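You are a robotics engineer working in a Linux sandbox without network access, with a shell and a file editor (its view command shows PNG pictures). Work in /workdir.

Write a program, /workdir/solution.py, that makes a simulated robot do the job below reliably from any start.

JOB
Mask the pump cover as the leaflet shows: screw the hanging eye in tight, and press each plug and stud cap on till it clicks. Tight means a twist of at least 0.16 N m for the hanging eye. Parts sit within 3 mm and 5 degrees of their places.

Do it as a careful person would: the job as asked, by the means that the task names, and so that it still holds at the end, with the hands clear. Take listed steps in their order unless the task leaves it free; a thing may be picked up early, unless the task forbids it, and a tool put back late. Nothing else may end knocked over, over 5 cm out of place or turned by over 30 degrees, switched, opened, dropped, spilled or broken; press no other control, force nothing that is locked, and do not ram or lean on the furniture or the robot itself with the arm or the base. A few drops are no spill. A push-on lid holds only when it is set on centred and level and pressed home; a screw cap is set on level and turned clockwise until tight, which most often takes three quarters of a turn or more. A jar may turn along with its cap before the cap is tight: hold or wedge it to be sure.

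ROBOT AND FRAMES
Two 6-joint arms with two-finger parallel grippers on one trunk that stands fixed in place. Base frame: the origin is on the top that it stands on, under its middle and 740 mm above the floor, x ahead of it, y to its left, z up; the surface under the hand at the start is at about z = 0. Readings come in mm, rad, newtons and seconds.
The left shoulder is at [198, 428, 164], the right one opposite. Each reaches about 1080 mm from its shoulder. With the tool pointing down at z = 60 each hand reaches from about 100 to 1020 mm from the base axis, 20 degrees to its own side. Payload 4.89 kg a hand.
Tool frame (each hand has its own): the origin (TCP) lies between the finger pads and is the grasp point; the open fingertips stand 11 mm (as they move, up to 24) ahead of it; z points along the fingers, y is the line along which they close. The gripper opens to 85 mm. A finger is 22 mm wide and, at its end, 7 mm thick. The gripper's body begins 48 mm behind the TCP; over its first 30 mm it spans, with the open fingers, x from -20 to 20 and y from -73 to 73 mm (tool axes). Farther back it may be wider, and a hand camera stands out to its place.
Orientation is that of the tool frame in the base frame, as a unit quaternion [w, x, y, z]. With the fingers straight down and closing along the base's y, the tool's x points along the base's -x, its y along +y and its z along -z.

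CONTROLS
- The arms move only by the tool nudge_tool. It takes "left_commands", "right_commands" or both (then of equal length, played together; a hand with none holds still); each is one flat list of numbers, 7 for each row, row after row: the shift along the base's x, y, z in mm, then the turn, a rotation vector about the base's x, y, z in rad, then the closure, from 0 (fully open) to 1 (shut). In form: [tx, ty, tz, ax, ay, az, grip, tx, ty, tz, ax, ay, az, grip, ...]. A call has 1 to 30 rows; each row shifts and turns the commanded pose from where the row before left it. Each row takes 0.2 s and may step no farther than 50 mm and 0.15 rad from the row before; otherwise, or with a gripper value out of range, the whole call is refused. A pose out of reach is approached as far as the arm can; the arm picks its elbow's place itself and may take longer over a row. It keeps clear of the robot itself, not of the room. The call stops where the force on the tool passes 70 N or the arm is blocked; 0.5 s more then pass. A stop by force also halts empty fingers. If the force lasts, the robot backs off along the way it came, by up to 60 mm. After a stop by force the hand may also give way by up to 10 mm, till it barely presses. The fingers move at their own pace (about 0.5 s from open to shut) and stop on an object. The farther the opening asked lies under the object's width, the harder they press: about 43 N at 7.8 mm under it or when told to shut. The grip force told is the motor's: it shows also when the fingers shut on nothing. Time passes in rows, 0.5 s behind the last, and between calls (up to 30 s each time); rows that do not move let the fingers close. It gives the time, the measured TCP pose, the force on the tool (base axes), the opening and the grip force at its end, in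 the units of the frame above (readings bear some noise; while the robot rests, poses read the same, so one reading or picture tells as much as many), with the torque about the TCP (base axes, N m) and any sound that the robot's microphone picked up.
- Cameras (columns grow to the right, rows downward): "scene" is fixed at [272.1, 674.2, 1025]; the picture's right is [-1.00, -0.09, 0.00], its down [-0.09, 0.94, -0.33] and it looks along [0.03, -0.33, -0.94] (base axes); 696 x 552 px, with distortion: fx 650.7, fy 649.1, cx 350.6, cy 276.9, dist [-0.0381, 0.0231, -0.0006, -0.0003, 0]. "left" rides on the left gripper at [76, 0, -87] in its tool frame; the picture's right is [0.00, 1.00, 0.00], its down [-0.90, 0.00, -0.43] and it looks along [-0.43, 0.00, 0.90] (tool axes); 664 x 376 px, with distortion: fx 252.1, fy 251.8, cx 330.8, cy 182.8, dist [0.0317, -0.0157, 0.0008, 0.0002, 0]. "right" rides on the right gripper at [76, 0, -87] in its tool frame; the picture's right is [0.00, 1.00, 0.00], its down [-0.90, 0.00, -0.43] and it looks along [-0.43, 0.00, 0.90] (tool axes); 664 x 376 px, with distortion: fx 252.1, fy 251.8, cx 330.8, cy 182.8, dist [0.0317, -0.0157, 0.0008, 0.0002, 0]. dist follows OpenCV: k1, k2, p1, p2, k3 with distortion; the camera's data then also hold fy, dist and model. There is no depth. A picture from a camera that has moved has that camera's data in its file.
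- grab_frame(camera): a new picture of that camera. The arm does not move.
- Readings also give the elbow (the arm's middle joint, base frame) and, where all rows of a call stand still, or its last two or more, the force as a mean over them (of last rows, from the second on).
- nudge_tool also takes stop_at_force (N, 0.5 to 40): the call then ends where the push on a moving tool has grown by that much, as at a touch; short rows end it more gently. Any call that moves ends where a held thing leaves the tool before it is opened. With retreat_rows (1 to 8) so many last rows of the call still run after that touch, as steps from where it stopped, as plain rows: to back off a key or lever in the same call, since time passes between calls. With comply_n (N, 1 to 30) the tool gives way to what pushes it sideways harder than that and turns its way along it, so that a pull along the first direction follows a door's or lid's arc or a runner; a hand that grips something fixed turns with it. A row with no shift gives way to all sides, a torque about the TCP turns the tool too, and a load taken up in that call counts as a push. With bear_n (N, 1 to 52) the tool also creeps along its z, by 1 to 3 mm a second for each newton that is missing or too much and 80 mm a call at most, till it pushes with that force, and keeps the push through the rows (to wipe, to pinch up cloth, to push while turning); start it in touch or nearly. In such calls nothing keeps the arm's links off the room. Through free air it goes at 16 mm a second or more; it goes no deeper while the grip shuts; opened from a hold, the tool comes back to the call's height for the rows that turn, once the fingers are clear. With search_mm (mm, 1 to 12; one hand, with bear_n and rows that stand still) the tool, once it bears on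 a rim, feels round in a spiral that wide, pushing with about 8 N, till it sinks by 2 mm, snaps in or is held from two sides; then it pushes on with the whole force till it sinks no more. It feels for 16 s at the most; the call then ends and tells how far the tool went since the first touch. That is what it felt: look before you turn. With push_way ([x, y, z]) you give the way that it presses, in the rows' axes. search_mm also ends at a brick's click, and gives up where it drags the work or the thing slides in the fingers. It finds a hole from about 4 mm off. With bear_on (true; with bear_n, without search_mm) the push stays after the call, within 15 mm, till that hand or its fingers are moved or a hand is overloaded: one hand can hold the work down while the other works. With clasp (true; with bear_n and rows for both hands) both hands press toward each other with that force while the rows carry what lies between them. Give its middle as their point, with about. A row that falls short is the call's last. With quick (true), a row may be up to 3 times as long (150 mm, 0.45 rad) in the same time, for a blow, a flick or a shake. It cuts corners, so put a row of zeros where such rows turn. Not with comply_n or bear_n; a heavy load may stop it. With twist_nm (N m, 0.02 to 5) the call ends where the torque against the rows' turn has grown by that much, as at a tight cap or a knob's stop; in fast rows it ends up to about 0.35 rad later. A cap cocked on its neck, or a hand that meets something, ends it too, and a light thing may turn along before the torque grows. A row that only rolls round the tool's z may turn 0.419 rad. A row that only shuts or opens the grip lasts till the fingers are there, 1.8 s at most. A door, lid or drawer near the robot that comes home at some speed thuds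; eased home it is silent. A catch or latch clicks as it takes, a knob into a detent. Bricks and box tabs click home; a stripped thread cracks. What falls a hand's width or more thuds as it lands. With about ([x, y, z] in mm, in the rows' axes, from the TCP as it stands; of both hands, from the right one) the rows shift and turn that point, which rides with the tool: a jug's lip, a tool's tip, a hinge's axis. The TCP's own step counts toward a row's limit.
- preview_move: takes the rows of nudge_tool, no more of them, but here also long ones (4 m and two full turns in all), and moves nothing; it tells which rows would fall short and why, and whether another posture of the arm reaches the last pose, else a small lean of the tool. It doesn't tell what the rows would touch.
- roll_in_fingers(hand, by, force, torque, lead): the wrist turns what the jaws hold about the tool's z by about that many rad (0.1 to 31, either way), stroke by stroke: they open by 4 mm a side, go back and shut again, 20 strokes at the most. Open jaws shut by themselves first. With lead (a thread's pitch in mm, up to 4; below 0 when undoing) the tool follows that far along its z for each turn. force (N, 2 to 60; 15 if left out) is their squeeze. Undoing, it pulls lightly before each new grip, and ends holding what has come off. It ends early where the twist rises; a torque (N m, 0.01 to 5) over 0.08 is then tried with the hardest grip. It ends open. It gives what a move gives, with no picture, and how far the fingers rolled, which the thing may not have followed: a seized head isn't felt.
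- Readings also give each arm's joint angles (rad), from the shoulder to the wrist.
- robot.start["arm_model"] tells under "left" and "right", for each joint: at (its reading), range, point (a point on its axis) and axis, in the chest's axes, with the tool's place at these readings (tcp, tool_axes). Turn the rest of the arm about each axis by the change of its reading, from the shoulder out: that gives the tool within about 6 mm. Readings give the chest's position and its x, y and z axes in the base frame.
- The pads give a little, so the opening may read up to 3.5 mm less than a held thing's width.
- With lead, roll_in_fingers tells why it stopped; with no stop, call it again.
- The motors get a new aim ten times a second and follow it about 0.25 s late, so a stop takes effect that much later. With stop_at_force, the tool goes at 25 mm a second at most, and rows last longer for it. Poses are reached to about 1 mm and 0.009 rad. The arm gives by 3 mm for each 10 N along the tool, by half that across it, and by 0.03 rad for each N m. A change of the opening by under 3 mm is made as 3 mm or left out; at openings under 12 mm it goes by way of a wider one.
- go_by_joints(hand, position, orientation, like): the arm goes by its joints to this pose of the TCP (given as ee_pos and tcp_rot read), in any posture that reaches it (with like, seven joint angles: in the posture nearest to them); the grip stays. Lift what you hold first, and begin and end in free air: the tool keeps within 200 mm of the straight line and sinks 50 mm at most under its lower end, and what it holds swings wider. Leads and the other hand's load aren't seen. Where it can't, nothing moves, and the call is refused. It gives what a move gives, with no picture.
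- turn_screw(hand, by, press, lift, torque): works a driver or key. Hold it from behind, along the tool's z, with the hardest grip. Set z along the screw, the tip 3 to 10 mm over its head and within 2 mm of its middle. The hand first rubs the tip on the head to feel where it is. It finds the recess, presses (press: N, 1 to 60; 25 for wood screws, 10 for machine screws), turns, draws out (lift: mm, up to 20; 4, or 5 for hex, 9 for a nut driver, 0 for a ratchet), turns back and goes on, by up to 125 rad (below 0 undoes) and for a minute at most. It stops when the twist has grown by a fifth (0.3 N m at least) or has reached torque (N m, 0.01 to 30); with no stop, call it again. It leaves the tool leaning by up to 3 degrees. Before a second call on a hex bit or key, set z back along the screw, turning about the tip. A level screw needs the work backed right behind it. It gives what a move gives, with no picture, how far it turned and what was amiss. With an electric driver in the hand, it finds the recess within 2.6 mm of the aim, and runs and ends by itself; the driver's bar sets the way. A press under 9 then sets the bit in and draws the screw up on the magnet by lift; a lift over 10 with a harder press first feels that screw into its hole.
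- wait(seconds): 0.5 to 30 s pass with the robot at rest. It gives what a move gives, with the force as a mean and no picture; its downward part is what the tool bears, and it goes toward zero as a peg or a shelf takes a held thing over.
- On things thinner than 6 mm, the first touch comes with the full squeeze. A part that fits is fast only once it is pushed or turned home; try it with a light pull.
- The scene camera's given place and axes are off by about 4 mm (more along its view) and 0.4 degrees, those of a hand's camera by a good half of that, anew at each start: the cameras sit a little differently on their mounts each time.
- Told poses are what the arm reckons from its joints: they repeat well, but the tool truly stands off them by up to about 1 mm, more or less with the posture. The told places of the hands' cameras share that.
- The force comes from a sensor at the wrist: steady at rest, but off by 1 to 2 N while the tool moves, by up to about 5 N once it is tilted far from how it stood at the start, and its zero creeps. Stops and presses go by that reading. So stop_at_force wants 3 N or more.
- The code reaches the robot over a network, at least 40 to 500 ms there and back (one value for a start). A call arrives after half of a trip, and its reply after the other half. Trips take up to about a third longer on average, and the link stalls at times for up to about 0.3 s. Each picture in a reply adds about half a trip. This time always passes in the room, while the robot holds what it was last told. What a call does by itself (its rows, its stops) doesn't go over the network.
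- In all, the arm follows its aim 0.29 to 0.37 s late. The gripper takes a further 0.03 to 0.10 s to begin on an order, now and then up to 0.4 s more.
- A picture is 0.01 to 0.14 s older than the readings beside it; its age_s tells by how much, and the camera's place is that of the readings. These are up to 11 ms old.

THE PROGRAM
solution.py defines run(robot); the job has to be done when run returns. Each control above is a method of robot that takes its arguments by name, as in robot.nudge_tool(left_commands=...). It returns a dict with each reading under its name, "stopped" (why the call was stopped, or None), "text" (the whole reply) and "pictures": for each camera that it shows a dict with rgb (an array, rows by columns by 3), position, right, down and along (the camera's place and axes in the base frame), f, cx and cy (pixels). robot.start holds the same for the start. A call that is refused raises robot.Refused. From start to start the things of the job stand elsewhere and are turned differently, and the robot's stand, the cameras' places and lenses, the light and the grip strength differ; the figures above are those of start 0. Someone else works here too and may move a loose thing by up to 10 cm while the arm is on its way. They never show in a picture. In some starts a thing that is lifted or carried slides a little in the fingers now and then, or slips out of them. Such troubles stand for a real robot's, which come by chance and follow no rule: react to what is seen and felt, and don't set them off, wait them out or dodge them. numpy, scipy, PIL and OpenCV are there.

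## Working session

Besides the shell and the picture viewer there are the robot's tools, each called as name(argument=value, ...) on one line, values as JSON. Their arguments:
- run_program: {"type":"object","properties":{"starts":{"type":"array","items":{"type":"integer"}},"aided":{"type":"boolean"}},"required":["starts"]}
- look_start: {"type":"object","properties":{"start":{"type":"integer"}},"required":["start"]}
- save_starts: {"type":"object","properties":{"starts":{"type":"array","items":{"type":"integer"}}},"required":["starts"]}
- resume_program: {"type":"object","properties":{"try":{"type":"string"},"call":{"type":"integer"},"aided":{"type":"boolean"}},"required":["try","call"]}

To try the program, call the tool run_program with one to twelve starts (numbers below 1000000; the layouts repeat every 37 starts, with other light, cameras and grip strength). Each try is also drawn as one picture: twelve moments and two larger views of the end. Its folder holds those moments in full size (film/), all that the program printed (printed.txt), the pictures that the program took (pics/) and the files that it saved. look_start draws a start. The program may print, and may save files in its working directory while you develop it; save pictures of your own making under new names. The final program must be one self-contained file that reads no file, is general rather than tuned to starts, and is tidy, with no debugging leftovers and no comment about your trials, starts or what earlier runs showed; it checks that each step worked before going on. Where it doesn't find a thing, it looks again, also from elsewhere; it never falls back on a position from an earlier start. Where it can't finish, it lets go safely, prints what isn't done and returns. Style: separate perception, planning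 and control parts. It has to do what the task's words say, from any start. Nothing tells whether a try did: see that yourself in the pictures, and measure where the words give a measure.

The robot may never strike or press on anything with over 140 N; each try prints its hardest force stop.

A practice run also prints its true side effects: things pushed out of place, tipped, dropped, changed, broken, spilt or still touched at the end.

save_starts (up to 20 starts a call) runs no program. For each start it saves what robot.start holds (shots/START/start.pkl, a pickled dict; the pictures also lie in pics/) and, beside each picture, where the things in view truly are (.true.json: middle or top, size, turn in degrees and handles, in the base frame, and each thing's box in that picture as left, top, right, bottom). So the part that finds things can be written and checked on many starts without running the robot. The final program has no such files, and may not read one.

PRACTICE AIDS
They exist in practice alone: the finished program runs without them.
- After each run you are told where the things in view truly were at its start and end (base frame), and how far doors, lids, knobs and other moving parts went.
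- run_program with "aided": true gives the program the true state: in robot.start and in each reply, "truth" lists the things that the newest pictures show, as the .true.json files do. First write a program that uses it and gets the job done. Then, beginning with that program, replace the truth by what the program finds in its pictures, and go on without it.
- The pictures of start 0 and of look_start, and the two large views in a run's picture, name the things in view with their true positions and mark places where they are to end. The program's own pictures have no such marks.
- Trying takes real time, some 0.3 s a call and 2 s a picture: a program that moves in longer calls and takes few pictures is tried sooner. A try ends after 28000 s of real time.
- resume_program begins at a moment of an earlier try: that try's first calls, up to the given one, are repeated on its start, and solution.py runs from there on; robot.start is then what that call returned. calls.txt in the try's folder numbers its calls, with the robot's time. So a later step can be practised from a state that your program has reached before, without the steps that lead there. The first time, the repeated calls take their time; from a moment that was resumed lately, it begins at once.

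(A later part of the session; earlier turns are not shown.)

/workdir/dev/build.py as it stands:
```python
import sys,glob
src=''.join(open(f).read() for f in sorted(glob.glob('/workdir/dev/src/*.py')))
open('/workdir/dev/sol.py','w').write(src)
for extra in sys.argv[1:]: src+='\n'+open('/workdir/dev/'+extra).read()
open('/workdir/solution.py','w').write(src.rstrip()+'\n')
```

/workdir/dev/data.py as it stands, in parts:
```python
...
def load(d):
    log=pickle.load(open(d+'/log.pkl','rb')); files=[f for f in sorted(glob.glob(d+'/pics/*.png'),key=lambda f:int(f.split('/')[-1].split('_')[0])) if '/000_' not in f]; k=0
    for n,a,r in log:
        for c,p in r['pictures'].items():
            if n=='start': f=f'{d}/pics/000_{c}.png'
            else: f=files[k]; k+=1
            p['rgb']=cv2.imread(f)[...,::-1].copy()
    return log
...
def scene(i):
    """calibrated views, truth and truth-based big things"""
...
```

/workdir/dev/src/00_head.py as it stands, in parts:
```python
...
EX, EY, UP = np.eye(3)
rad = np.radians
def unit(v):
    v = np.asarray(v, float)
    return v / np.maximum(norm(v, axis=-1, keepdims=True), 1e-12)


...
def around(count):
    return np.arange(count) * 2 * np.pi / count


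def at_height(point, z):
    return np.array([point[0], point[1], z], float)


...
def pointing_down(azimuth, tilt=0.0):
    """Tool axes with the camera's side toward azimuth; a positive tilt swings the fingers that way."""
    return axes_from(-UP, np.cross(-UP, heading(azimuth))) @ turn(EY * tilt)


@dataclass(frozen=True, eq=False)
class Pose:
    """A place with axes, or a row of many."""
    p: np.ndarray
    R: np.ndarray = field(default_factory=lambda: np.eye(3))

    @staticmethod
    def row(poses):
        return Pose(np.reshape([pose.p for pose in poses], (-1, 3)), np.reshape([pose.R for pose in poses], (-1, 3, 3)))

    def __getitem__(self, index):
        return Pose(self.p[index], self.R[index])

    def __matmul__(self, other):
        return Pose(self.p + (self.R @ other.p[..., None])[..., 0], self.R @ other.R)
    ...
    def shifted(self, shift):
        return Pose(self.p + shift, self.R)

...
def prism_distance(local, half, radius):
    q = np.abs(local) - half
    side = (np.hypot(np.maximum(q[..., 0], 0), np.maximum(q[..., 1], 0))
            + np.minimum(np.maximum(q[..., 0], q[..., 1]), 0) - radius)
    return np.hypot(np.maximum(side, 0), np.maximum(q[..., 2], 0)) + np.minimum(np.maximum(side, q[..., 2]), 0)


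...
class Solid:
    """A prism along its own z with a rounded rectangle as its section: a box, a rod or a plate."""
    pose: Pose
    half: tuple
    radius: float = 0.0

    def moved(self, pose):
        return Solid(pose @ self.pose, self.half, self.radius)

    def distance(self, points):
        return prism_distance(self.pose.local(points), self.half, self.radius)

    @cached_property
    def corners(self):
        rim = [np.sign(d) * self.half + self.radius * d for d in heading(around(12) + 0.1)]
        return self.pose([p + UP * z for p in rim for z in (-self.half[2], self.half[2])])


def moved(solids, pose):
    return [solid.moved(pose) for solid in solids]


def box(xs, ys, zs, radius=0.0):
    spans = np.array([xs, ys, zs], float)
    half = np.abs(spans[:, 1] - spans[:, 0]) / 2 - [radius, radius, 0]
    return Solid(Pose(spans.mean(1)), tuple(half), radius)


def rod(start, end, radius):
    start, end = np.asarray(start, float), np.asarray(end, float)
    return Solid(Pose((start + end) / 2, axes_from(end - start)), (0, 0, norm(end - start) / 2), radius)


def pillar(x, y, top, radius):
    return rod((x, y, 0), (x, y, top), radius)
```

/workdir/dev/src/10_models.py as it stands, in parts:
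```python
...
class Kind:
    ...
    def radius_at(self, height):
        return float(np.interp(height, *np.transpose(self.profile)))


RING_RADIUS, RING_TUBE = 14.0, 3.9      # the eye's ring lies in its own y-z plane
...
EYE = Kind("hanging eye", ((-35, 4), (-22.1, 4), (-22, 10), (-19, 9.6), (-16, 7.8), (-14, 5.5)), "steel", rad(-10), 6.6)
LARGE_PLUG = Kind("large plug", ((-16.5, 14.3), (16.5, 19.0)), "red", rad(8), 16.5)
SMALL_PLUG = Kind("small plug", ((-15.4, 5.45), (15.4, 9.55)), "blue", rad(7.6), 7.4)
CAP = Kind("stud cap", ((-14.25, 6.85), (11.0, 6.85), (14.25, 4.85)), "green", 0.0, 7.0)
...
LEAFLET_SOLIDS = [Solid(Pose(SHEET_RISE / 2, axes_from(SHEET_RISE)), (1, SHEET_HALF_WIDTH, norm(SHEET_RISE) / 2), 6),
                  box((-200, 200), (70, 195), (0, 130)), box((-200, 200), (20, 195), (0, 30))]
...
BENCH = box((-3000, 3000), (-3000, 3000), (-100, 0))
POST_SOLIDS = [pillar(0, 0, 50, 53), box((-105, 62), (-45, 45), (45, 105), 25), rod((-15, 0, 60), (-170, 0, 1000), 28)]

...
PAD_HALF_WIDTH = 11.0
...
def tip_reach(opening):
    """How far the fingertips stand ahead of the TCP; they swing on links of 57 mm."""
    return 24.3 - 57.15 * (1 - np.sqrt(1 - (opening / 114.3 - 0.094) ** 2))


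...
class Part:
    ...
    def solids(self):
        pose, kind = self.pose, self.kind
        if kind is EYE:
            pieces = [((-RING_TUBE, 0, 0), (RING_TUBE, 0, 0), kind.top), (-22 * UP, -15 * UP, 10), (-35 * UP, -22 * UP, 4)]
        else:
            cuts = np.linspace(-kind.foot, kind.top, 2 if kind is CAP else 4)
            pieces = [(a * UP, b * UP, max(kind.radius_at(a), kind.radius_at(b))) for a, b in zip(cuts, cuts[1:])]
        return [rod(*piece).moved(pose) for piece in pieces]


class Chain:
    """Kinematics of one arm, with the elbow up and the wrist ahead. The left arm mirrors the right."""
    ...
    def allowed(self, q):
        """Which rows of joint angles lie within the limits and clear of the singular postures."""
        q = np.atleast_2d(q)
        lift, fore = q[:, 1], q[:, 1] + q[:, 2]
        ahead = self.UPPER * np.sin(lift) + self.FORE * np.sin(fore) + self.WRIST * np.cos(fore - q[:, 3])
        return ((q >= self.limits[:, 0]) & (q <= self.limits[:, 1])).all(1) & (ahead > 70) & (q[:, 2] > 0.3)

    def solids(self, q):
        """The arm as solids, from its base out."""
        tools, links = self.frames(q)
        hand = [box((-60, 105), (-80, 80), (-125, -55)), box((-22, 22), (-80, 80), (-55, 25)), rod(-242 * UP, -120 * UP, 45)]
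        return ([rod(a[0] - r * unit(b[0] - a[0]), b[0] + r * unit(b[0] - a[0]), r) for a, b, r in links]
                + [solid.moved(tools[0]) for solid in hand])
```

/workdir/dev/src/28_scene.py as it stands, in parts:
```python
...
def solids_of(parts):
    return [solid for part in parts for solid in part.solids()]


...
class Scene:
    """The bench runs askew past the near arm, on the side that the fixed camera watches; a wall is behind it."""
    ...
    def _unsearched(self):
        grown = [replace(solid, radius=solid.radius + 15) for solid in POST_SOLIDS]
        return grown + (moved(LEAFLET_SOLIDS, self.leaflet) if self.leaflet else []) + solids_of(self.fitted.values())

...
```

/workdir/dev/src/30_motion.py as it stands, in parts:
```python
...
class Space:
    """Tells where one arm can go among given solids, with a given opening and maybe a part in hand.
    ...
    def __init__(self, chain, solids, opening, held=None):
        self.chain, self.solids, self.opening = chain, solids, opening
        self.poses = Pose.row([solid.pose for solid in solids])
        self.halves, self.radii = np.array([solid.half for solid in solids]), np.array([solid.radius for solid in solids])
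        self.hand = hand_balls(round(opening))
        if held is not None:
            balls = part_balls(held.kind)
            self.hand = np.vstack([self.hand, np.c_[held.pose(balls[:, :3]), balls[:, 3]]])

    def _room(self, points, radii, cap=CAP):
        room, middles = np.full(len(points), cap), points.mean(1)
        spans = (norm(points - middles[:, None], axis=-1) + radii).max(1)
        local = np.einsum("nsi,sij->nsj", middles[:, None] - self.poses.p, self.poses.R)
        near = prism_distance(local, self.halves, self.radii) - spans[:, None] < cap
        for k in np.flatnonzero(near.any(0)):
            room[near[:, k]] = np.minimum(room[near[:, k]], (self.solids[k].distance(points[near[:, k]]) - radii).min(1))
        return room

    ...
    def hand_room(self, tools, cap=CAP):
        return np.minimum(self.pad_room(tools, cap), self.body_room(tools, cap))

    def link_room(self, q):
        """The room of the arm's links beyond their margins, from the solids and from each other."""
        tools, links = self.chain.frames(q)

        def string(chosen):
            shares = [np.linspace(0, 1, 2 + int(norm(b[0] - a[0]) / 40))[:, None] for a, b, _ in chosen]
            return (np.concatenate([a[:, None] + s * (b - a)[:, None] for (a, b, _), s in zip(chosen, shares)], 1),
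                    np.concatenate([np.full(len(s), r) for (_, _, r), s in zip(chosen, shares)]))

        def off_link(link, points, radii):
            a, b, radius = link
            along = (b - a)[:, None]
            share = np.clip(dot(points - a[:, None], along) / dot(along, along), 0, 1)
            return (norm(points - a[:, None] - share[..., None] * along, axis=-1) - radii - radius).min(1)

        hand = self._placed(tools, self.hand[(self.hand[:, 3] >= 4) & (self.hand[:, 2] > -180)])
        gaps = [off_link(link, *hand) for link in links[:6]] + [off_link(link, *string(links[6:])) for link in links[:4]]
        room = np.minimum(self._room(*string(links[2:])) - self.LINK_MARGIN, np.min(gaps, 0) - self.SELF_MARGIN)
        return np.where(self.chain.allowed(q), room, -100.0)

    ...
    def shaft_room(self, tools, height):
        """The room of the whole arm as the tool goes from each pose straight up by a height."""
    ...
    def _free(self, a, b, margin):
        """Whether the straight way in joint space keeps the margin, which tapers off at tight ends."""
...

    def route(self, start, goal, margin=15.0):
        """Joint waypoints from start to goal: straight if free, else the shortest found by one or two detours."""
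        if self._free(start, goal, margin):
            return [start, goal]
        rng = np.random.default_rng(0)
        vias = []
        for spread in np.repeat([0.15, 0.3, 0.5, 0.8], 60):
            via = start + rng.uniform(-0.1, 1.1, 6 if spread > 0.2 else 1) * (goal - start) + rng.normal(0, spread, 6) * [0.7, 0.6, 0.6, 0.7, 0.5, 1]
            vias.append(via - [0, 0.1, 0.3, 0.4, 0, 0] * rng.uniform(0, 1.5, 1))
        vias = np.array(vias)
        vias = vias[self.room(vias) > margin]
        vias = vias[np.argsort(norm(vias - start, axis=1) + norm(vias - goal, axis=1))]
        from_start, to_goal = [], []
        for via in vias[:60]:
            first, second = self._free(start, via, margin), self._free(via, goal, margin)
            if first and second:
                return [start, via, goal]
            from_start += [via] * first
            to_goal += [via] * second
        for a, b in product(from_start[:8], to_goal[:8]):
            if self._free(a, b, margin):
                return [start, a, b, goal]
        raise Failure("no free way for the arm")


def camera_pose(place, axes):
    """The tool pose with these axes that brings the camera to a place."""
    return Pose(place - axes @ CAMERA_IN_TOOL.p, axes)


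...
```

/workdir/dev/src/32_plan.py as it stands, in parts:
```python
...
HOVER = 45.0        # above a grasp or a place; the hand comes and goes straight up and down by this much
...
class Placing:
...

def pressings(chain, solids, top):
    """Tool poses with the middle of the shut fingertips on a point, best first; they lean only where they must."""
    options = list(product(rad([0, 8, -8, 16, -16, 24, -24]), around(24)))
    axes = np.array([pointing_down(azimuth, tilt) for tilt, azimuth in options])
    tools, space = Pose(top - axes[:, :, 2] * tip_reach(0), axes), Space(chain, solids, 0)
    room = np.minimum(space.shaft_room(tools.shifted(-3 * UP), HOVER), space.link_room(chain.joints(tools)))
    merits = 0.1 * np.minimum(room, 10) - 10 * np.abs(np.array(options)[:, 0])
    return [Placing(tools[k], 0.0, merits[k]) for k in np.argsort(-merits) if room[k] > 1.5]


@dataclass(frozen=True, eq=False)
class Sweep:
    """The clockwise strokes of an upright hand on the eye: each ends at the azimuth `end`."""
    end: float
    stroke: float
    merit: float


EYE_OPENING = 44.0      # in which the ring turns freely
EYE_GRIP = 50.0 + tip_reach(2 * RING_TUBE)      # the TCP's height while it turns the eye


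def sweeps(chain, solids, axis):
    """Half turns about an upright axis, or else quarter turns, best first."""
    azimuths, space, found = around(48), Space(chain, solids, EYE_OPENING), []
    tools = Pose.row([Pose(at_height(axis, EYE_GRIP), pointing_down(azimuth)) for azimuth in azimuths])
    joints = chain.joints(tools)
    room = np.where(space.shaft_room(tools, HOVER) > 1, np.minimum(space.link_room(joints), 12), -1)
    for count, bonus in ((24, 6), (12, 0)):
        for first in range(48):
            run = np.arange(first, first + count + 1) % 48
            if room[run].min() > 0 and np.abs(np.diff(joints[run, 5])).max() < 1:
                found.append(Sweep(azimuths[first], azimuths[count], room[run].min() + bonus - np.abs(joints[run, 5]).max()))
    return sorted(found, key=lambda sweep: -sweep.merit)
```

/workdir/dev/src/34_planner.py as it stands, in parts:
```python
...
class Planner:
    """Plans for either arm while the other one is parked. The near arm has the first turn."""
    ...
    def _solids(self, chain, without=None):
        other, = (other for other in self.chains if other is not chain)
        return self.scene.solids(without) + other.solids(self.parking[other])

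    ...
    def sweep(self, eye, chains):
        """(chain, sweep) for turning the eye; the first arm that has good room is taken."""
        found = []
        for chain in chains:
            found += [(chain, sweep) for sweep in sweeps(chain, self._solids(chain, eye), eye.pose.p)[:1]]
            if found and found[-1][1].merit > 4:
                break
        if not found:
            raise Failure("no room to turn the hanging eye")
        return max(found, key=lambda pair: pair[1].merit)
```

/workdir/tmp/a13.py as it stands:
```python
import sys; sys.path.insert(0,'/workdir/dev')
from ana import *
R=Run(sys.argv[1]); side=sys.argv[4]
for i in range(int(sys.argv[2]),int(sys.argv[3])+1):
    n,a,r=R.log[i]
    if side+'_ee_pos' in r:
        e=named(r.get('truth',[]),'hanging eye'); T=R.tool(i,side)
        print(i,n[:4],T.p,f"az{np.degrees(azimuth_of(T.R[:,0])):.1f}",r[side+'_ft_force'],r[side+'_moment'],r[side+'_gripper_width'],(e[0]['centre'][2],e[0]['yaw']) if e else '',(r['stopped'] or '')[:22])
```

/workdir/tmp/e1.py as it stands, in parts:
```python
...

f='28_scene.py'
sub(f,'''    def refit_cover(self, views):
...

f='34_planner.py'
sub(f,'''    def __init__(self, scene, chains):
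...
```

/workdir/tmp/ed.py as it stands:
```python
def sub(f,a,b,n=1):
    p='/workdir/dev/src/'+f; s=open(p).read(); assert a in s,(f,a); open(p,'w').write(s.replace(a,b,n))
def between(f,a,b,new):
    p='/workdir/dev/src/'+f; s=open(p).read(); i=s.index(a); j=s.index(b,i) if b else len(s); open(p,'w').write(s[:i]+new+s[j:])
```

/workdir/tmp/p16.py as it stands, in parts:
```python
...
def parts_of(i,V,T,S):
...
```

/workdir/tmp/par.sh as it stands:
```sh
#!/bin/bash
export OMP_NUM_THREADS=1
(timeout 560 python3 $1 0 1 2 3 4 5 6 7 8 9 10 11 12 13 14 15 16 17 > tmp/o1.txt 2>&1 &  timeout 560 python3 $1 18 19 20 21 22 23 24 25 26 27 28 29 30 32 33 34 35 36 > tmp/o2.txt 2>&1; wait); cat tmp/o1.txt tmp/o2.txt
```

```bash
cd /workdir && cp -r dev/src tmp/src_ctx4
python3 - <<'EOF'
import sys; sys.path.insert(0,'tmp')
from ed import *
# --- models
sub('10_models.py','((-16.5, 14.3), (16.5, 19.0))','((-16.5, 14.3), (15.5, 19.0), (16.5, 18.2))')
sub('10_models.py','((-15.4, 5.45), (15.4, 9.55))','((-15.4, 5.45), (14.4, 9.55), (15.4, 8.75))')
sub('10_models.py','max(kind.radius_at(a), kind.radius_at(b))','max(kind.radius_at(a), kind.radius_at(b - 1))')
sub('10_models.py','''rod((-15, 0, 60), (-170, 0, 1000), 28)]''','''rod((-15, 0, 60), (-170, 0, 1000), 28),
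               rod((-55, 0, 300), (-170, 0, 1000), 55)]''')
sub('00_head.py','''def box(xs''','''def grown(solids, by):
    return [Solid(solid.pose, (*solid.half[:2], solid.half[2] + by), solid.radius + by) for solid in solids]


def box(xs''')
sub('28_scene.py','''        grown = [replace(solid, radius=solid.radius + 15) for solid in POST_SOLIDS]
        return grown + (moved(LEAFLET_SOLIDS, self.leaflet) if self.leaflet else []) + solids_of(self.fitted.values())''',
'''        leaflet = moved(LEAFLET_SOLIDS, self.leaflet) if self.leaflet else []
        return [replace(solid, radius=solid.radius + 15) for solid in POST_SOLIDS[:3]] + leaflet + solids_of(self.fitted.values())''')
# --- routes
between('30_motion.py','    def route(self','\n\ndef camera_pose','''    def routes(self, start, goal, margin=15.0):
        """Free ways from start to goal as joint waypoints: the straight one, then those with one or two detours."""
        if self._free(start, goal, margin):
            yield [start, goal]
        rng = np.random.default_rng(0)
        vias = []
        for spread in np.repeat([0.15, 0.3, 0.5, 0.8], 60):
            via = start + rng.uniform(-0.1, 1.1, 6 if spread > 0.2 else 1) * (goal - start) + rng.normal(0, spread, 6) * [0.7, 0.6, 0.6, 0.7, 0.5, 1]
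            vias.append(via - [0, 0.1, 0.3, 0.4, 0, 0] * rng.uniform(0, 1.5, 1))
        vias = np.array(vias)
        vias = vias[self.room(vias) > margin]
        vias = vias[np.argsort(norm(vias - start, axis=1) + norm(vias - goal, axis=1))]
        from_start, to_goal = [], []
        for via in vias[:60]:
            first, second = self._free(start, via, margin), self._free(via, goal, margin)
            if first and second:
                yield [start, via, goal]
            from_start += [via] * first
            to_goal += [via] * second
        for a, b in product(from_start[:8], to_goal[:8]):
            if self._free(a, b, margin):
                yield [start, a, b, goal]
''')
# --- pressing, sweeps
between('32_plan.py','def pressings(',None,'''def pressings(chain, solids, top):
    """Tool poses with the shut fingertips on a point, best first. They lean only where they must, and then touch it with their lower edge."""
    options = list(product(rad([0, 8, -8, 16, -16, 24, -24]), around(24)))
    axes = np.array([pointing_down(azimuth, tilt) for tilt, azimuth in options])
    tilts, space = np.array(options)[:, 0], Space(chain, solids, 0)
    tools = Pose(top - axes[:, :, 2] * tip_reach(0) + axes[:, :, 0] * np.sign(tilts)[:, None] * (PAD_HALF_WIDTH - 1), axes)
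    room = np.minimum(space.shaft_room(tools.shifted(-3 * UP), HOVER), space.link_room(chain.joints(tools)))
    merits = 0.1 * np.minimum(room, 10) - 10 * np.abs(tilts)
    return [Placing(tools[k], 0.0, merits[k]) for k in np.argsort(-merits) if room[k] > 1.5]


@dataclass(frozen=True, eq=False)
class Sweep:
    """The clockwise half turns of the hand on the eye: each is made at a tilt, and ends at an azimuth."""
    tilt: float
    end: float
    merit: float


EYE_OPENING = 44.0      # in which the ring turns freely
COLLAR_TOP = 49.0       # the height that the fingers stay above while they turn the eye


def turning_pose(axis, azimuth, tilt):
    """The tool pose that has the faces of the standing eye's ring between the pads."""
    axes = pointing_down(azimuth, tilt)
    pivot = at_height(axis, COLLAR_TOP + 4 * np.cos(tilt) + PAD_HALF_WIDTH * abs(np.sin(tilt)))
    return Pose(pivot - axes[:, 2] * (tip_reach(2 * RING_TUBE) - 4), axes)


def sweeps(chain, solids, axis):
    """The half turns about an upright axis that have room, best first; the hand leans only where it must."""
    azimuths, space, found = around(48), Space(chain, solids, EYE_OPENING), []
    for tilt in rad([0, 10, -10, 20, -20, 30, -30, 40, -40, 50, -50]):
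        tools = Pose.row([turning_pose(axis, azimuth, tilt) for azimuth in azimuths])
        joints = chain.joints(tools)
        room = np.where(space.shaft_room(tools, HOVER) > 1, np.minimum(space.link_room(joints), 12), -1)
        for first in range(48):
            run = np.arange(first - 1, first + 26) % 48
            if room[run].min() > 0 and np.abs(np.diff(joints[run], axis=0)).max() < 0.5:
                merit = 0.5 * room[run].min() - 6 * abs(tilt) - 0.5 * np.abs(joints[run, 5]).max()
                found.append(Sweep(tilt, azimuths[first], merit))
    return sorted(found, key=lambda sweep: -sweep.merit)


''')
sub('34_planner.py','other.solids(self.parking[other])','grown(other.solids(self.parking[other]), ARM_MARGIN)')
sub('34_planner.py','''@dataclass(frozen=True, eq=False)
class Transfer:''','''ARM_MARGIN = 20.0   # that one arm keeps from the other, over what it keeps from all else


@dataclass(frozen=True, eq=False)
class Transfer:''')
EOF
sed -i "s|            p\['rgb'\]=cv2.imread(f)\[...,::-1\].copy()|            p['rgb']=cv2.imread(f)[...,::-1].copy() if files else np.zeros((376,664,3),np.uint8)|; s|else: f=files\[k\]; k+=1|elif files: f=files[k]; k+=1|" dev/data.py
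python3 dev/build.py x_record.py
cat > tmp/q1.py <<'EOF'
import sys; sys.path.insert(0,'/workdir/dev'); sys.path.insert(0,'/workdir/tmp')
from p16 import *
def world(i):
    V,T,S=scene(i); st=S.log[0][2]; sc=Scene.__new__(Scene); m=S.m
    sc.near_side,sc.far_side=("left","right")[::m]; sc.along,sc.back=unit([1,m,0]),unit([1,-m,0]); sc.cover=S.cover; sc.leaflet=S.leaflet; sc.holders=S.hs; sc.loose=parts_of(i,V,T,S); sc.fitted={}; sc.whole=True
    chains=[Chain(s,st) for s in (sc.near_side,sc.far_side)]; pl=Planner(sc,chains,lambda c:np.array([0,0,2,2,1.57,0]))
    return sc,pl,chains
if __name__=='__main__':
  for i in map(int,sys.argv[1:]):
    sc,pl,chains=world(i); sc.loose=[p for p in sc.loose if p.kind is not EYE]; a=sc.cover(np.array([0,52,0.]))
    o=f'{i}: d{norm((a-chains[0].shoulder)[:2]):.0f}'
    for c in chains:
        W=sweeps(c,pl._solids(c),a); o+=f' | {np.degrees(W[0].tilt):.0f} m{W[0].merit:.1f} n{len(W)}' if W else ' | none'
    print(o,flush=True)
EOF
bash tmp/par.sh tmp/q1.py
```

```text
0: d306 | 0 m5.1 n82 | 0 m5.1 n72
1: d350 | 0 m5.1 n111 | 0 m5.1 n106
2: d372 | 0 m5.1 n113 | 0 m5.1 n79
3: d222 | none | 0 m5.1 n58
4: d311 | 0 m5.1 n82 | 0 m5.1 n40
5: d385 | 0 m5.1 n116 | 0 m5.1 n83
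6: d304 | 0 m5.1 n82 | 0 m5.1 n74
7: d307 | 0 m5.1 n81 | 0 m5.1 n102
8: d357 | 0 m5.1 n112 | 0 m5.1 n71
9: d259 | 0 m5.1 n41 | 0 m5.1 n67
10: d356 | 0 m5.1 n111 | 0 m5.1 n75
11: d214 | none | 0 m5.1 n58
12: d356 | 0 m5.1 n112 | 0 m5.1 n115
13: d307 | 0 m5.1 n81 | 0 m5.1 n72
14: d141 | none | none
15: d312 | 0 m5.1 n81 | 0 m5.1 n73
16: d331 | 0 m5.1 n69 | -20 m2.1 n10
17: d368 | 0 m5.1 n113 | 0 m5.1 n105
18: d313 | 0 m5.1 n82 | 0 m5.1 n42
19: d298 | 0 m5.1 n79 | 0 m5.1 n109
20: d378 | 0 m5.1 n110 | 0 m5.1 n30
21: d347 | 0 m5.1 n112 | 0 m5.1 n81
22: d369 | 0 m5.1 n113 | 0 m5.1 n119
23: d343 | 0 m5.1 n110 | 0 m5.1 n42
24: d269 | 0 m5.1 n45 | 0 m5.1 n64
25: d323 | 0 m5.1 n85 | 0 m5.1 n74
26: d382 | 0 m5.1 n114 | 0 m5.1 n86
27: d351 | 0 m5.1 n112 | 0 m5.1 n73
28: d297 | 0 m5.1 n78 | 0 m5.1 n113
29: d357 | 0 m5.1 n112 | 0 m5.1 n87
30: d266 | 0 m5.1 n44 | 0 m5.1 n100
32: d352 | 0 m5.1 n111 | 0 m5.1 n106
33: d356 | 0 m5.1 n111 | 0 m5.1 n105
34: d357 | 0 m5.1 n112 | 0 m5.1 n69
35: d309 | 0 m5.1 n82 | 0 m5.1 n100
36: d360 | 0 m5.1 n113 | 0 m5.1 n114
```

```bash
cd /workdir && cat > tmp/q2.py <<'EOF'
import sys; sys.path.insert(0,'/workdir/dev'); sys.path.insert(0,'/workdir/tmp')
from q1 import *
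for i in map(int,sys.argv[1:]):
    sc,pl,chains=world(i); sc.loose=[p for p in sc.loose if p.kind is not EYE]; a=sc.cover(np.array([0,52,0.]))
    print(i,a,[c.shoulder for c in chains])
    for c in chains:
        sp=Space(c,pl._solids(c),EYE_OPENING); print(c.side)
        for t in (0,10,-10,20,-20,30,-30,40,-40,50,-50,60,-60):
            tools=Pose.row([turning_pose(a,az,rad(t)) for az in around(48)]); q=c.joints(tools); qh=c.joints(tools.shifted(UP*HOVER))
            al=c.allowed(q); lr=sp.link_room(q); hr=sp.hand_room(tools); sh=sp.shaft_room(tools,HOVER)
            print(f'{t:4d}',''.join('L' if not x else 'l' if y<=0 else 'h' if z<=1 else 's' if s<=1 else '#' for x,y,z,s in zip(al,lr,hr,sh)))
EOF
OMP_NUM_THREADS=1 python3 tmp/q2.py 14 11
```

```text
14 [ 180.05 -346.85    0.06] [array([  59.9, -420. ,  164. ]), array([ 59.9, 420. , 164. ])]
right
   0 LLLLLLLLLLLLLLLLLLLLLLLLLLLLLLLLLLLLLLLLLLLLLLLL
  10 LLLLLLLLLLLLLLLLLllllllllllllllllllllllLLLLLLLLL
 -10 lllllllllllllllLLLLLLLLLLLLLLLLLLLLLLLLLLLLLLlll
  20 LLLLLLLLLLLLLLLlllllllllllllllllllllllLLLLLLLLLL
 -20 llllllllllllllLLLLLLLLLLLLLLLLLLLLLLLLLLLLLLLLll
  30 LLLLLLLLLLLLLLllllllllllllllll#####llllLLLLLLLLL
 -30 l##########llllLLLLLLLLLLLLLLLLLLLLLLLLLLLLLLLLl
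  40 LLLLLLLLLLLLlllllllllllll##########lllllLLLLLLLL
 -40 ##############llLLLLLLLLLLLLLLLLLLLLLLLLLLLLLLLL
  50 LLLLLLLLLLLLlllllllllls############llllllLLLLLLL
 -50 L#############lllLLLLLLLLLLLLLLLLLLLLLLLLLLLLLLL
  60 LLLLLLLLLLLLllllllllsss############lllllllLLLLLL
 -60 LLL######hhh##hlllLLLLLLLLLLLLLLLLLLLLLLLLLLLLLL
left
   0 llllllllllllllllllllllllllllllllllllllLLllllllll
  10 llllllllllllllllllllhhhhhhhhhhhhhhhhhhLLhhhhhlll
 -10 ############hhhhhhhhhlllllllllllllllllLLllllhhhh
  20 lllllllllllllllllllhhh###hhhhhhhhhhh#hLLhhhhllll
 -20 #############hhhhhhhllllllllllllllllllLLlllhhh##
  30 llllllllllLLLLLLLLhhh#################LLhhhhllll
 -30 ###############hhhhhllllllllllllllLLLLLLLLhhh###
  40 lllllllLLLLLLLLLLLLLL#################LLhhllllll
 -40 ################hhlllllllllllllLLLLLLLLLLLLLL###
  50 llllllLLLLLLLLLLLLLLLLs#####llllll####LLllllllll
 -50 ####llllll######llllllllllllllLLLLLLLLLLLLLLLLs#
  60 lllllLLLLLLLLLLLLLLLLLL####lllllls###LLLLlllllll
 -60 hh#llllllhhh##hllllllllllllllLLLLLLLLLLLLLLLLLLh
11 [239.74 304.34   0.04] [array([ 60. , 420. , 164.1]), array([  60. , -420. ,  164.1])]
left
   0 LL#######lllllllllllllllllllllll#lllllllls######
  10 LLLLllll#############llllllllllllllllllllllLLLLL
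 -10 LLL#####lllllllllllLLLLLLLLLllll################
  20 LLLLLLLl###################llllllllllllLLLLLLLLL
 -20 LLL####llllllllLLLLLLLLLLLLLLLLl###############L
  30 LLLLLLLl#####################lllllllllLLLLLLLLLL
 -30 LLLL###sllllllLLLLLLLLLLLLLLLLLl###############L
  40 LLLLLLL#lllll##################lllllllLLLLLLLLLL
 -40 LLLL###sllllllLLLLLLLLLLLLLLLLL###############LL
  50 LLLLLLllllllll#################sllllllLLLLLLLLLL
 -50 LLLLL##sllllllLLLLLLLLLLLLLLLLl###############LL
  60 LLLLLLllllllll#################slllllLLLLLLLLLLL
 -60 LLLLLLLslllllLLLLLLLLLLLLLLLLLllll##########LLLL
right
   0 ########LL######################################
  10 ########LL######################################
 -10 ########LL######hhhhhh##########################
  20 ########LL##########################lllllllllll#
 -20 ########LLL#lllllllllllh########################
  30 ll######LL#######################sslllllllllllll
 -30 ########LLLlllllllllllllll######################
  40 lll#####LL###################LLLLLLLLLLLllllllll
 -40 #####LLLLLLLLLLLlllllllllll#####################
  50 llllll##LLL##lllllllll#####LLLLLLLLLLLLLLlllllll
 -50 ###LLLLLLLLLLLLLLlllllllllllll#######lllllllll##
  60 llllllllLLLlllllllllllll##LLLLLLLLLLLLLLLLLlllll
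 -60 hhLLLLLLLLLLLLLLLLLllllllllllllll##lllllllllllll
```

```bash
cd /workdir && export OMP_NUM_THREADS=1; grep -h "sweep" runs/023_start*/trace.txt; python3 tmp/a13.py 023_14 95 219 left | awk 'NR<28 || NR>88'
```

```text
[67] sweep left end82 stroke180 m16.4 
[67] sweep left end68 stroke180 m16.4 
[71] sweep right end158 stroke180 m16.4 
[84] sweep right end158 stroke180 m16.4 
[75] sweep left end0 stroke90 m10.1 
[99] sweep right end112 stroke180 m16.4 
[88] sweep left end68 stroke180 m16.4 
[67] sweep right end112 stroke180 m16.4 
[514] sweep right end112 stroke180 m16.4 
[75] sweep left end75 stroke180 m16.4 
[73] sweep left end68 stroke180 m16.4 
[67] sweep right end98 stroke180 m16.4 
[154] sweep left end68 stroke180 m16.4 
[127] sweep left end90 stroke180 m16.4 
95 nudg [ 179.3 -347.2   74.5] az38.2 [0.1, 0.4, 0.6] [-0.04, -0.01, 0.0] 43.6 (50.0, -53.0) 
96 wait [ 179.3 -347.2   74.6] az38.2 [0.1, 0.4, 0.5] [-0.04, -0.01, 0.0] 43.6 (50.0, -53.0) 
97 nudg [ 179.8 -347.7   75.2] az38.2 [0.6, -2.8, 2.0] [-0.2, -0.02, -0.01] 35.5 (50.0, -53.0) 
98 nudg [ 179.9 -347.7   75. ] az0.3 [0.2, -2.4, 1.7] [-0.23, -0.04, 0.02] 35.5 (50.0, -91.0) 
99 nudg [ 179.6 -346.7   74.1] az-0.1 [-0.1, 0.7, 0.5] [-0.08, -0.04, -0.01] 44.4 (50.0, -91.0) 
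100 nudg [ 178.8 -347.5   73.7] az90.2 [0.3, 0.6, 0.1] [-0.06, 0.03, 0.0] 44.4 (50.0, -91.0) 
101 wait [ 178.8 -347.5   73.6] az90.2 [0.2, 0.7, 0.0] [-0.09, 0.01, 0.0] 44.4 (50.0, -91.0) 
102 nudg [ 179.7 -347.6   74. ] az90.2 [2.6, 0.5, -0.1] [0.01, -0.07, 0.02] 7.9 (50.0, -90.0) 
103 nudg [ 180.1 -348.    73.7] az0.2 [2.7, 0.4, 0.3] [-0.03, -0.26, 0.03] 7.9 (50.0, -180.0) 
104 nudg [ 178.7 -347.4   74.5] az0.1 [0.2, 0.4, -0.2] [-0.03, 0.01, -0.03] 43.9 (50.0, -180.0) 
105 nudg [ 178.7 -347.6   74.2] az90.0 [0.2, 0.6, -0.1] [-0.06, 0.0, -0.03] 43.9 (50.0, -180.0) 
106 wait [ 178.8 -347.6   74.2] az89.8 [0.2, 0.5, -0.3] [-0.06, -0.01, -0.03] 43.9 (50.0, -180.0) 
107 nudg [ 179.6 -347.5   74.5] az89.8 [3.4, 0.6, 0.3] [0.02, 0.04, -0.03] 36.0 (50.0, -180.0) 
108 nudg [ 179.9 -347.9   74.2] az-0.0 [3.2, 0.0, -0.3] [-0.09, -0.02, 0.01] 36.0 (49.0, 90.0) 
109 nudg [ 178.9 -347.9   74.2] az-0.1 [-0.1, 0.6, -0.2] [-0.07, -0.03, -0.02] 44.4 (49.0, 90.0) 
110 nudg [ 178.8 -347.4   74.4] az90.0 [-0.3, 0.4, 0.1] [-0.03, -0.06, 0.0] 44.4 (49.0, 90.0) 
111 wait [ 179.  -347.2   74.2] az89.8 [0.0, 0.2, 0.0] [-0.01, -0.02, 0.0] 44.4 (49.0, 90.0) 
112 nudg [ 179.7 -347.3   74.5] az90.0 [2.5, 0.1, 0.2] [0.02, -0.09, 0.0] 7.9 (49.0, 90.0) 
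113 nudg [ 180.  -347.8   74.2] az0.1 [3.1, 0.1, 0.4] [-0.08, -0.03, 0.01] 7.9 (49.0, 0.0) 
114 nudg [ 179.2 -347.    74.2] az0.0 [-0.3, 0.2, -0.1] [-0.01, -0.06, -0.01] 43.9 (49.0, 0.0) 
115 nudg [ 179.1 -347.8   75. ] az90.2 [0.0, -0.2, -0.2] [0.07, -0.03, -0.01] 43.9 (49.0, 0.0) 
116 wait [ 179.1 -347.8   75. ] az90.2 [-0.1, -0.2, 0.1] [0.06, -0.04, -0.01] 43.9 (49.0, 0.0) 
117 nudg [ 179.6 -347.8   75.2] az90.2 [-0.3, -0.1, -0.1] [0.05, -0.1, -0.01] 36.0 (49.0, 0.0) 
118 nudg [ 179.6 -347.8   74.9] az0.0 [0.0, 0.1, 0.1] [0.01, -0.01, 0.02] 36.0 (49.0, -90.0) 
119 nudg [ 179.6 -347.8   74.8] az0.0 [0.1, 0.1, 0.0] [0.0, 0.0, -0.01] 44.4 (49.0, -90.0) 
120 nudg [ 179.6 -347.7   74.1] az90.1 [0.1, 0.3, 0.3] [-0.03, -0.02, 0.0] 44.4 (49.0, -90.0) 
121 wait [ 179.5 -347.7   74. ] az90.0 [0.0, 0.4, 0.2] [-0.05, -0.02, -0.01] 44.4 (49.0, -90.0) 
183 wait [ 178.7 -348.6   84.2] az45.1 [-2.1, 2.8, 10.3] [0.07, 0.03, 0.1] 28.1 (45.0, -34.0) 
184 nudg [ 178.6 -348.8   84.6] az39.8 [-4.9, 3.5, 12.7] [0.07, 0.09, 0.07] 27.6 (45.0, -34.0) 
185 wait [ 178.6 -348.7   84.6] az39.7 [-4.8, 3.3, 12.1] [0.06, 0.11, 0.05] 27.6 (45.0, -34.0) 
186 nudg [ 178.2 -348.8   84.8] az33.9 [-4.5, 4.0, 11.9] [0.06, 0.03, -0.01] 26.8 (45.0, -34.0) 
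187 wait [ 178.2 -348.8   84.8] az33.8 [-4.4, 4.2, 11.8] [0.03, 0.02, -0.04] 26.8 (45.0, -34.0) 
188 nudg [ 178.2 -348.6   85. ] az28.2 [-4.4, 4.6, 12.1] [0.06, 0.07, -0.06] 25.6 (45.0, -34.0) 
189 wait [ 178.2 -348.6   85. ] az28.2 [-4.2, 4.9, 12.5] [0.05, 0.09, -0.08] 25.6 (45.0, -34.0) 
190 nudg [ 178.2 -348.4   85.1] az22.3 [-3.9, 4.6, 12.1] [0.14, 0.01, -0.13] 24.4 (45.0, -34.0) 
191 wait [ 178.2 -348.4   85.1] az22.3 [-4.2, 4.6, 11.6] [0.1, -0.01, -0.15] 24.4 (45.0, -34.0) 
192 nudg [ 178.3 -348.3   84.8] az16.8 [-4.4, 3.4, 11.6] [0.1, 0.04, 0.03] 7.9 (45.0, 17.0) 
193 wait [ 178.3 -348.3   84.8] az16.9 [-4.5, 3.3, 12.0] [0.11, 0.03, 0.03] 7.9 (45.0, 17.0) 
194 nudg [ 178.2 -348.3   84.7] az11.1 [-4.1, 3.9, 12.6] [0.05, 0.07, 0.02] 7.9 (45.0, 11.0) 
195 wait [ 178.2 -348.3   84.7] az11.1 [-3.9, 4.0, 12.7] [0.05, 0.09, 0.02] 7.9 (45.0, 11.0) 
196 nudg [ 178.2 -348.    84.5] az5.3 [-4.5, 4.3, 13.1] [0.11, -0.01, 0.05] 7.9 (45.0, 5.0) 
197 wait [ 178.2 -348.    84.5] az5.2 [-4.4, 4.5, 12.9] [0.08, 0.01, 0.05] 7.9 (45.0, 5.0) 
198 nudg [ 178.2 -347.8   84.5] az-0.5 [-4.5, 4.4, 12.2] [0.05, -0.02, 0.03] 7.9 (45.0, 0.0) 
199 wait [ 178.2 -347.8   84.5] az-0.5 [-4.4, 4.1, 12.3] [0.09, 0.01, 0.02] 7.9 (45.0, 0.0) 
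200 nudg [ 178.2 -347.6   84.4] az-6.3 [-4.1, 4.5, 12.7] [0.04, 0.03, 0.04] 7.9 (45.0, -6.0) 
201 wait [ 178.2 -347.6   84.4] az-6.4 [-4.1, 4.7, 12.7] [0.02, 0.04, 0.03] 7.9 (45.0, -6.0) 
202 nudg [ 178.2 -347.6   84.4] az-6.3 [-0.3, 0.3, 0.1] [-0.02, -0.05, 0.0] 44.4 (45.0, -6.0) 
203 nudg [ 181.  -347.9   68.5] az83.7 [-0.1, 0.2, 0.2] [0.0, -0.03, -0.01] 44.4 (45.0, -6.0) 
204 wait [ 181.  -347.9   68.5] az83.7 [-0.2, 0.1, 0.1] [0.0, -0.05, -0.01] 44.4 (45.0, -6.0) 
205 nudg [ 179.9 -348.    68.5] az83.5 [-3.0, -0.4, 1.1] [0.09, -0.02, -0.01] 35.5 (45.0, -6.0) 
206 nudg [ 179.9 -348.    68.4] az55.0 [-1.0, 0.1, 0.4] [-0.02, -0.04, -0.18] 35.5 (45.0, -34.0) stopped in row 6 (left
207 wait [ 179.9 -348.    68.4] az55.7 [0.0, 0.6, 0.2] [-0.04, 0.01, -0.16] 35.5 (45.0, -34.0) 
208 nudg [ 179.9 -348.    68.3] az50.7 [-0.3, 0.2, 0.1] [-0.03, -0.02, 0.21] 35.5 (45.0, -39.0) 
209 wait [ 179.9 -348.    68.3] az50.7 [-0.1, 0.1, 0.5] [-0.01, -0.01, 0.19] 35.5 (45.0, -39.0) 
210 nudg [ 179.9 -348.    68.3] az49.5 [-0.2, 0.3, 0.6] [-0.04, -0.05, 0.21] 35.5 (45.0, -40.0) 
211 wait [ 179.9 -348.    68.3] az49.5 [-0.3, 0.4, 0.7] [-0.06, -0.06, 0.2] 35.5 (45.0, -40.0) 
212 nudg [ 179.9 -348.    68.3] az48.5 [-0.4, 0.5, 0.7] [-0.06, -0.06, 0.21] 35.5 (45.0, -41.0) 
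213 wait [ 179.9 -348.    68.3] az48.5 [0.0, 0.3, 1.0] [-0.04, -0.02, 0.2] 35.5 (45.0, -41.0) 
214 nudg [ 179.9 -348.    68.3] az47.4 [0.0, 0.5, 0.6] [-0.06, -0.01, 0.24] 35.5 (45.0, -42.0) 
215 wait [ 179.9 -348.    68.3] az47.3 [0.1, 0.3, 0.4] [-0.04, 0.0, 0.2] 35.5 (45.0, -42.0) 
216 nudg [ 179.8 -348.    68.3] az46.3 [0.1, 0.4, 0.5] [-0.05, 0.01, 0.24] 35.5 (45.0, -43.0) 
217 wait [ 179.8 -348.    68.3] az46.3 [0.1, 0.1, 0.4] [-0.02, -0.01, 0.25] 35.5 (45.0, -43.0) 
218 nudg [ 179.8 -348.    68.3] az45.8 [0.2, 0.4, 0.3] [-0.04, 0.0, -0.01] 44.4 (45.0, -43.0) 
219 nudg [ 179.8 -348.1  113.5] az45.8 [-0.4, 0.9, -0.3] [-0.1, -0.08, -0.02] 44.4 (45.0, -43.0) 
```

```bash
cd /workdir && python3 - <<'EOF'
import sys; sys.path.insert(0,'tmp')
from ed import *
between('32_plan.py','@dataclass(frozen=True, eq=False)\nclass Sweep',None,'''@dataclass(frozen=True, eq=False)
class Sweep:
    """The clockwise strokes of an upright hand on the eye: each ends at the azimuth `end`."""
    end: float
    stroke: float
    merit: float


EYE_OPENING = 44.0      # in which the ring turns freely
FACE_GRIP = 50.0 + tip_reach(2 * RING_TUBE)     # the TCP's height with the ring's faces between the pads
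RIM_GRIP = 45.0 + tip_reach(EYE.girth)          # and with its rim between them


def sweeps(chain, solids, axis):
    """Half turns about an upright axis, or else quarter turns, best first."""
    azimuths, space, found = around(48), Space(chain, solids, EYE_OPENING), []
    for count, height, bonus in ((24, FACE_GRIP, 10), (12, RIM_GRIP, 0)):
        tools = Pose.row([Pose(at_height(axis, height), pointing_down(azimuth)) for azimuth in azimuths])
        joints = chain.joints(tools)
        room = np.where(space.shaft_room(tools, HOVER) > 1, np.minimum(space.link_room(joints), 8), -1)
        for first in range(48):
            run = np.arange(first, first + count + 1) % 48
            if room[run].min() > 0 and np.abs(np.diff(joints[run, 5])).max() < 1:
                found.append(Sweep(azimuths[first], azimuths[count], room[run].min() + bonus - np.abs(joints[run, 5]).max()))
    return sorted(found, key=lambda sweep: -sweep.merit)


''')
sub('34_planner.py','grown(other.solids(self.parking[other]), ARM_MARGIN)','other.solids(self.parking[other])')
sub('34_planner.py','''ARM_MARGIN = 20.0   # that one arm keeps from the other, over what it keeps from all else


''','')
sub('34_planner.py','found[-1][1].merit > 4','found[-1][1].merit > 10')
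between('00_head.py','def grown(','def box(xs','')
sub('00_head.py','''    radius: float = 0.0

    def moved(self, pose):
        return Solid(pose @ self.pose, self.half, self.radius)
''','''    radius: float = 0.0
    margin: float = 0.0     # that a hand has to keep from it

    def moved(self, pose):
        return replace(self, pose=pose @ self.pose)
''')
sub('00_head.py','''def box(xs''','''def shunned(solids, margin):
    return [replace(solid, margin=margin) for solid in solids]


def box(xs''')
sub('10_models.py','''POST_SOLIDS = [pillar(0, 0, 50, 53), box((-105, 62), (-45, 45), (45, 105), 25), rod((-15, 0, 60), (-170, 0, 1000), 28),
               rod((-55, 0, 300), (-170, 0, 1000), 55)]''','''POST_SOLIDS = ([pillar(0, 0, 50, 53), box((-105, 62), (-45, 45), (45, 105), 25), rod((-15, 0, 60), (-55, 0, 300), 28)]
               + shunned([rod((-55, 0, 300), (-170, 0, 1000), 28)], 42))''')
sub('10_models.py','''        return ([rod(a[0] - r * unit(b[0] - a[0]), b[0] + r * unit(b[0] - a[0]), r) for a, b, r in links]
                + [solid.moved(tools[0]) for solid in hand])''','''        rods = [rod(a[0] - r * unit(b[0] - a[0]), b[0] + r * unit(b[0] - a[0]), r) for a, b, r in links]
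        return shunned(rods + moved(hand, tools[0]), 20)''')
sub('28_scene.py','POST_SOLIDS[:3]','POST_SOLIDS')
between('30_motion.py','    def _room(self','    @staticmethod','''    def _room(self, points, radii, cap=CAP, margin=0.0):
        room, middles, margins = np.full(len(points), cap), points.mean(1), np.maximum(self.margins, margin)
        spans = (norm(points - middles[:, None], axis=-1) + radii).max(1)
        local = np.einsum("nsi,sij->nsj", middles[:, None] - self.poses.p, self.poses.R)
        near = prism_distance(local, self.halves, self.radii) - spans[:, None] - margins < cap
        for k in np.flatnonzero(near.any(0)):
            gaps = (self.solids[k].distance(points[near[:, k]]) - radii).min(1)
            room[near[:, k]] = np.minimum(room[near[:, k]], gaps - margins[k])
        return room

''')
sub('30_motion.py','''        self.halves, self.radii = np.array([solid.half for solid in solids]), np.array([solid.radius for solid in solids])
''','''        self.halves, self.radii, self.margins = map(np.array, zip(*((solid.half, solid.radius, solid.margin) for solid in solids)))
''')
sub('30_motion.py','self._room(*string(links[2:])) - self.LINK_MARGIN','self._room(*string(links[2:]), margin=self.LINK_MARGIN)')
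EOF
python3 dev/build.py x_record.py
sed -i "s/o+=f' | {np.degrees(W\[0\].tilt):.0f} m/o+=f' | {np.degrees(W[0].stroke):.0f} m/" tmp/q1.py; bash tmp/par.sh tmp/q1.py | awk '{printf "%s%s", $0, (NR%2?"     ":"\n")}'
```

```text
0: d306 | 180 m16.4 n56 | 180 m16.4 n56     1: d350 | 180 m16.4 n56 | 180 m16.4 n56
2: d372 | 180 m16.4 n56 | 180 m16.4 n54     3: d222 | 90 m3.6 n9 | 180 m16.4 n56
4: d311 | 180 m16.4 n56 | 180 m16.4 n56     5: d385 | 180 m16.4 n56 | 180 m16.4 n54
6: d304 | 180 m16.4 n56 | 180 m16.4 n56     7: d307 | 180 m16.4 n56 | 180 m16.4 n56
8: d357 | 180 m16.4 n56 | 180 m16.4 n56     9: d259 | 180 m16.4 n56 | 180 m16.4 n56
10: d356 | 180 m16.4 n56 | 180 m16.4 n56     11: d214 | none | 180 m16.4 n56
12: d356 | 180 m16.4 n56 | 180 m16.4 n56     13: d307 | 180 m16.4 n56 | 180 m16.4 n56
14: d141 | none | none     15: d312 | 180 m16.4 n54 | 180 m16.4 n56
16: d331 | 180 m16.4 n54 | none     17: d368 | 180 m16.4 n56 | 180 m16.4 n56
18: d313 | 180 m16.4 n56 | 180 m16.4 n56     19: d298 | 180 m16.4 n56 | 180 m16.4 n56
20: d378 | 180 m16.4 n56 | 180 m16.4 n54     21: d347 | 180 m16.4 n56 | 180 m16.4 n56
22: d369 | 180 m16.4 n54 | 180 m16.4 n56     23: d343 | 180 m16.4 n54 | 180 m16.4 n56
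24: d269 | 180 m16.4 n56 | 180 m16.4 n56     25: d323 | 180 m16.4 n56 | 180 m16.4 n56
26: d382 | 180 m16.4 n54 | 180 m16.4 n54     27: d351 | 180 m16.4 n56 | 180 m16.4 n56
28: d297 | 180 m16.4 n56 | 180 m16.4 n56     29: d357 | 180 m16.4 n56 | 180 m16.4 n56
30: d266 | 180 m16.4 n56 | 180 m16.4 n56     32: d352 | 180 m16.4 n56 | 180 m16.4 n56
33: d356 | 180 m16.4 n56 | 180 m16.4 n56     34: d357 | 180 m16.4 n54 | 180 m16.4 n56
35: d309 | 180 m16.4 n56 | 180 m16.4 n56     36: d360 | 180 m16.4 n56 | 180 m16.4 n56
```

```bash
cd /workdir && export OMP_NUM_THREADS=1; cat tmp/a6.py tmp/a7.py; python3 tmp/a6.py 023 2>&1 | cut -c1-260 | awk '!s[substr($0,index($0,"row"))]++' | head -30
```

```text
import sys; sys.path.insert(0,'/workdir/dev')
from ana import *
import re
for d in sorted(glob.glob(f'/workdir/runs/{sys.argv[1]}_start*')):
    R=Run(sys.argv[1]+'_'+d.split('start')[1]); seen=set()
    for i,(n,a,r) in enumerate(R.log):
        if n=='preview_move' and 'every row is in reach' not in r['text']:
            side=[k for k in a][0].split('_')[0]; t=r['text'].replace('\n',' | ')
            key=re.sub(r'[\d.\-]+','',t)
            if key not in seen: print(d[-7:],i,side,len(a[side+'_commands'])//7,t[:420]); seen.add(key)
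import sys; sys.path.insert(0,'/workdir/dev')
from ana import *
import re
def rows_of(R,i):
    n,a,r=R.log[i]; side=[k for k in a][0].split('_')[0]; P=R.tool(i-1,side); out=[]
    for row in np.reshape(a[side+'_commands'],(-1,7)):
        P=Pose(P.p+row[:3],turn(row[3:6])@P.R); out.append(P)
    return side,out
if __name__=='__main__':
  for run,i in [x.split(':') for x in sys.argv[1:]]:
    R=Run(run); i=int(i); side,P=rows_of(R,i); ch=Chain(side,R.start); other='left' if side=='right' else 'right'; oc=Chain(other,R.start); oq=np.delete(R.reading(i)[other+'_joint angles'],2)
    k=int(re.search(r'row (\d+)',R.log[i][2]['text']).group(1))-1
    print(run,i,side,'other q',oq,'start q',np.delete(R.reading(i)[side+'_joint angles'],2))
    for j in sorted({max(k-2,0),max(k-1,0),k,len(P)-1}):
        q=ch.joints(P[j]); sp=lambda S:Space(ch,S,85)
        far=[box((3000,3001),(0,1),(0,1))]
        print('  ',j+1,P[j].p,P[j].axis,'q',q,'self %.0f'%sp(far).link_room(q)[0],'post link %.0f hand %.0f'%(sp(POST_SOLIDS).link_room(q)[0],sp(POST_SOLIDS).hand_room(Pose.row([P[j]]),300.)[0]),'other hand %.0f'%sp(oc.solids(oq)).hand_room(Pose.row([P[j]]),300.)[0], 'own base hand %.0f'%sp(ch.solids(q)[:3]).hand_room(Pose.row([P[j]]),300.)[0])
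_start0 229 right 26 right hand would fall short: row 25, 26 (row 25: the arm would meet the robot's body; short by 15.0 mm and 0.122 rad; no clear posture reaches the last pose from here)
_start0 242 right 26 right hand would fall short: row 25, 26 (row 25: the arm would meet the robot's body; short by 14.0 mm and 0.105 rad; no clear posture reaches the last pose from here; it does with the tool turned by [-0.209, 0.349, 0.332] rad about the ba
start11 72 left 22 left hand would fall short: row 16, 17, 18, 19, 20, 21, 22 (row 16: the arm would meet the robot's body; short by 36.0 mm and 0.105 rad; another posture of the arm reaches the last pose)
start17 283 left 21 left hand would fall short: row 20, 21 (row 20: the arm would meet the robot's body; short by 19.0 mm and 0.105 rad; no clear posture reaches the last pose from here)
start17 348 left 30 left hand would fall short: row 28, 29, 30 (row 28: the arm would meet the robot's body; short by 3.0 mm and 0.07 rad; no clear posture reaches the last pose from here)
```

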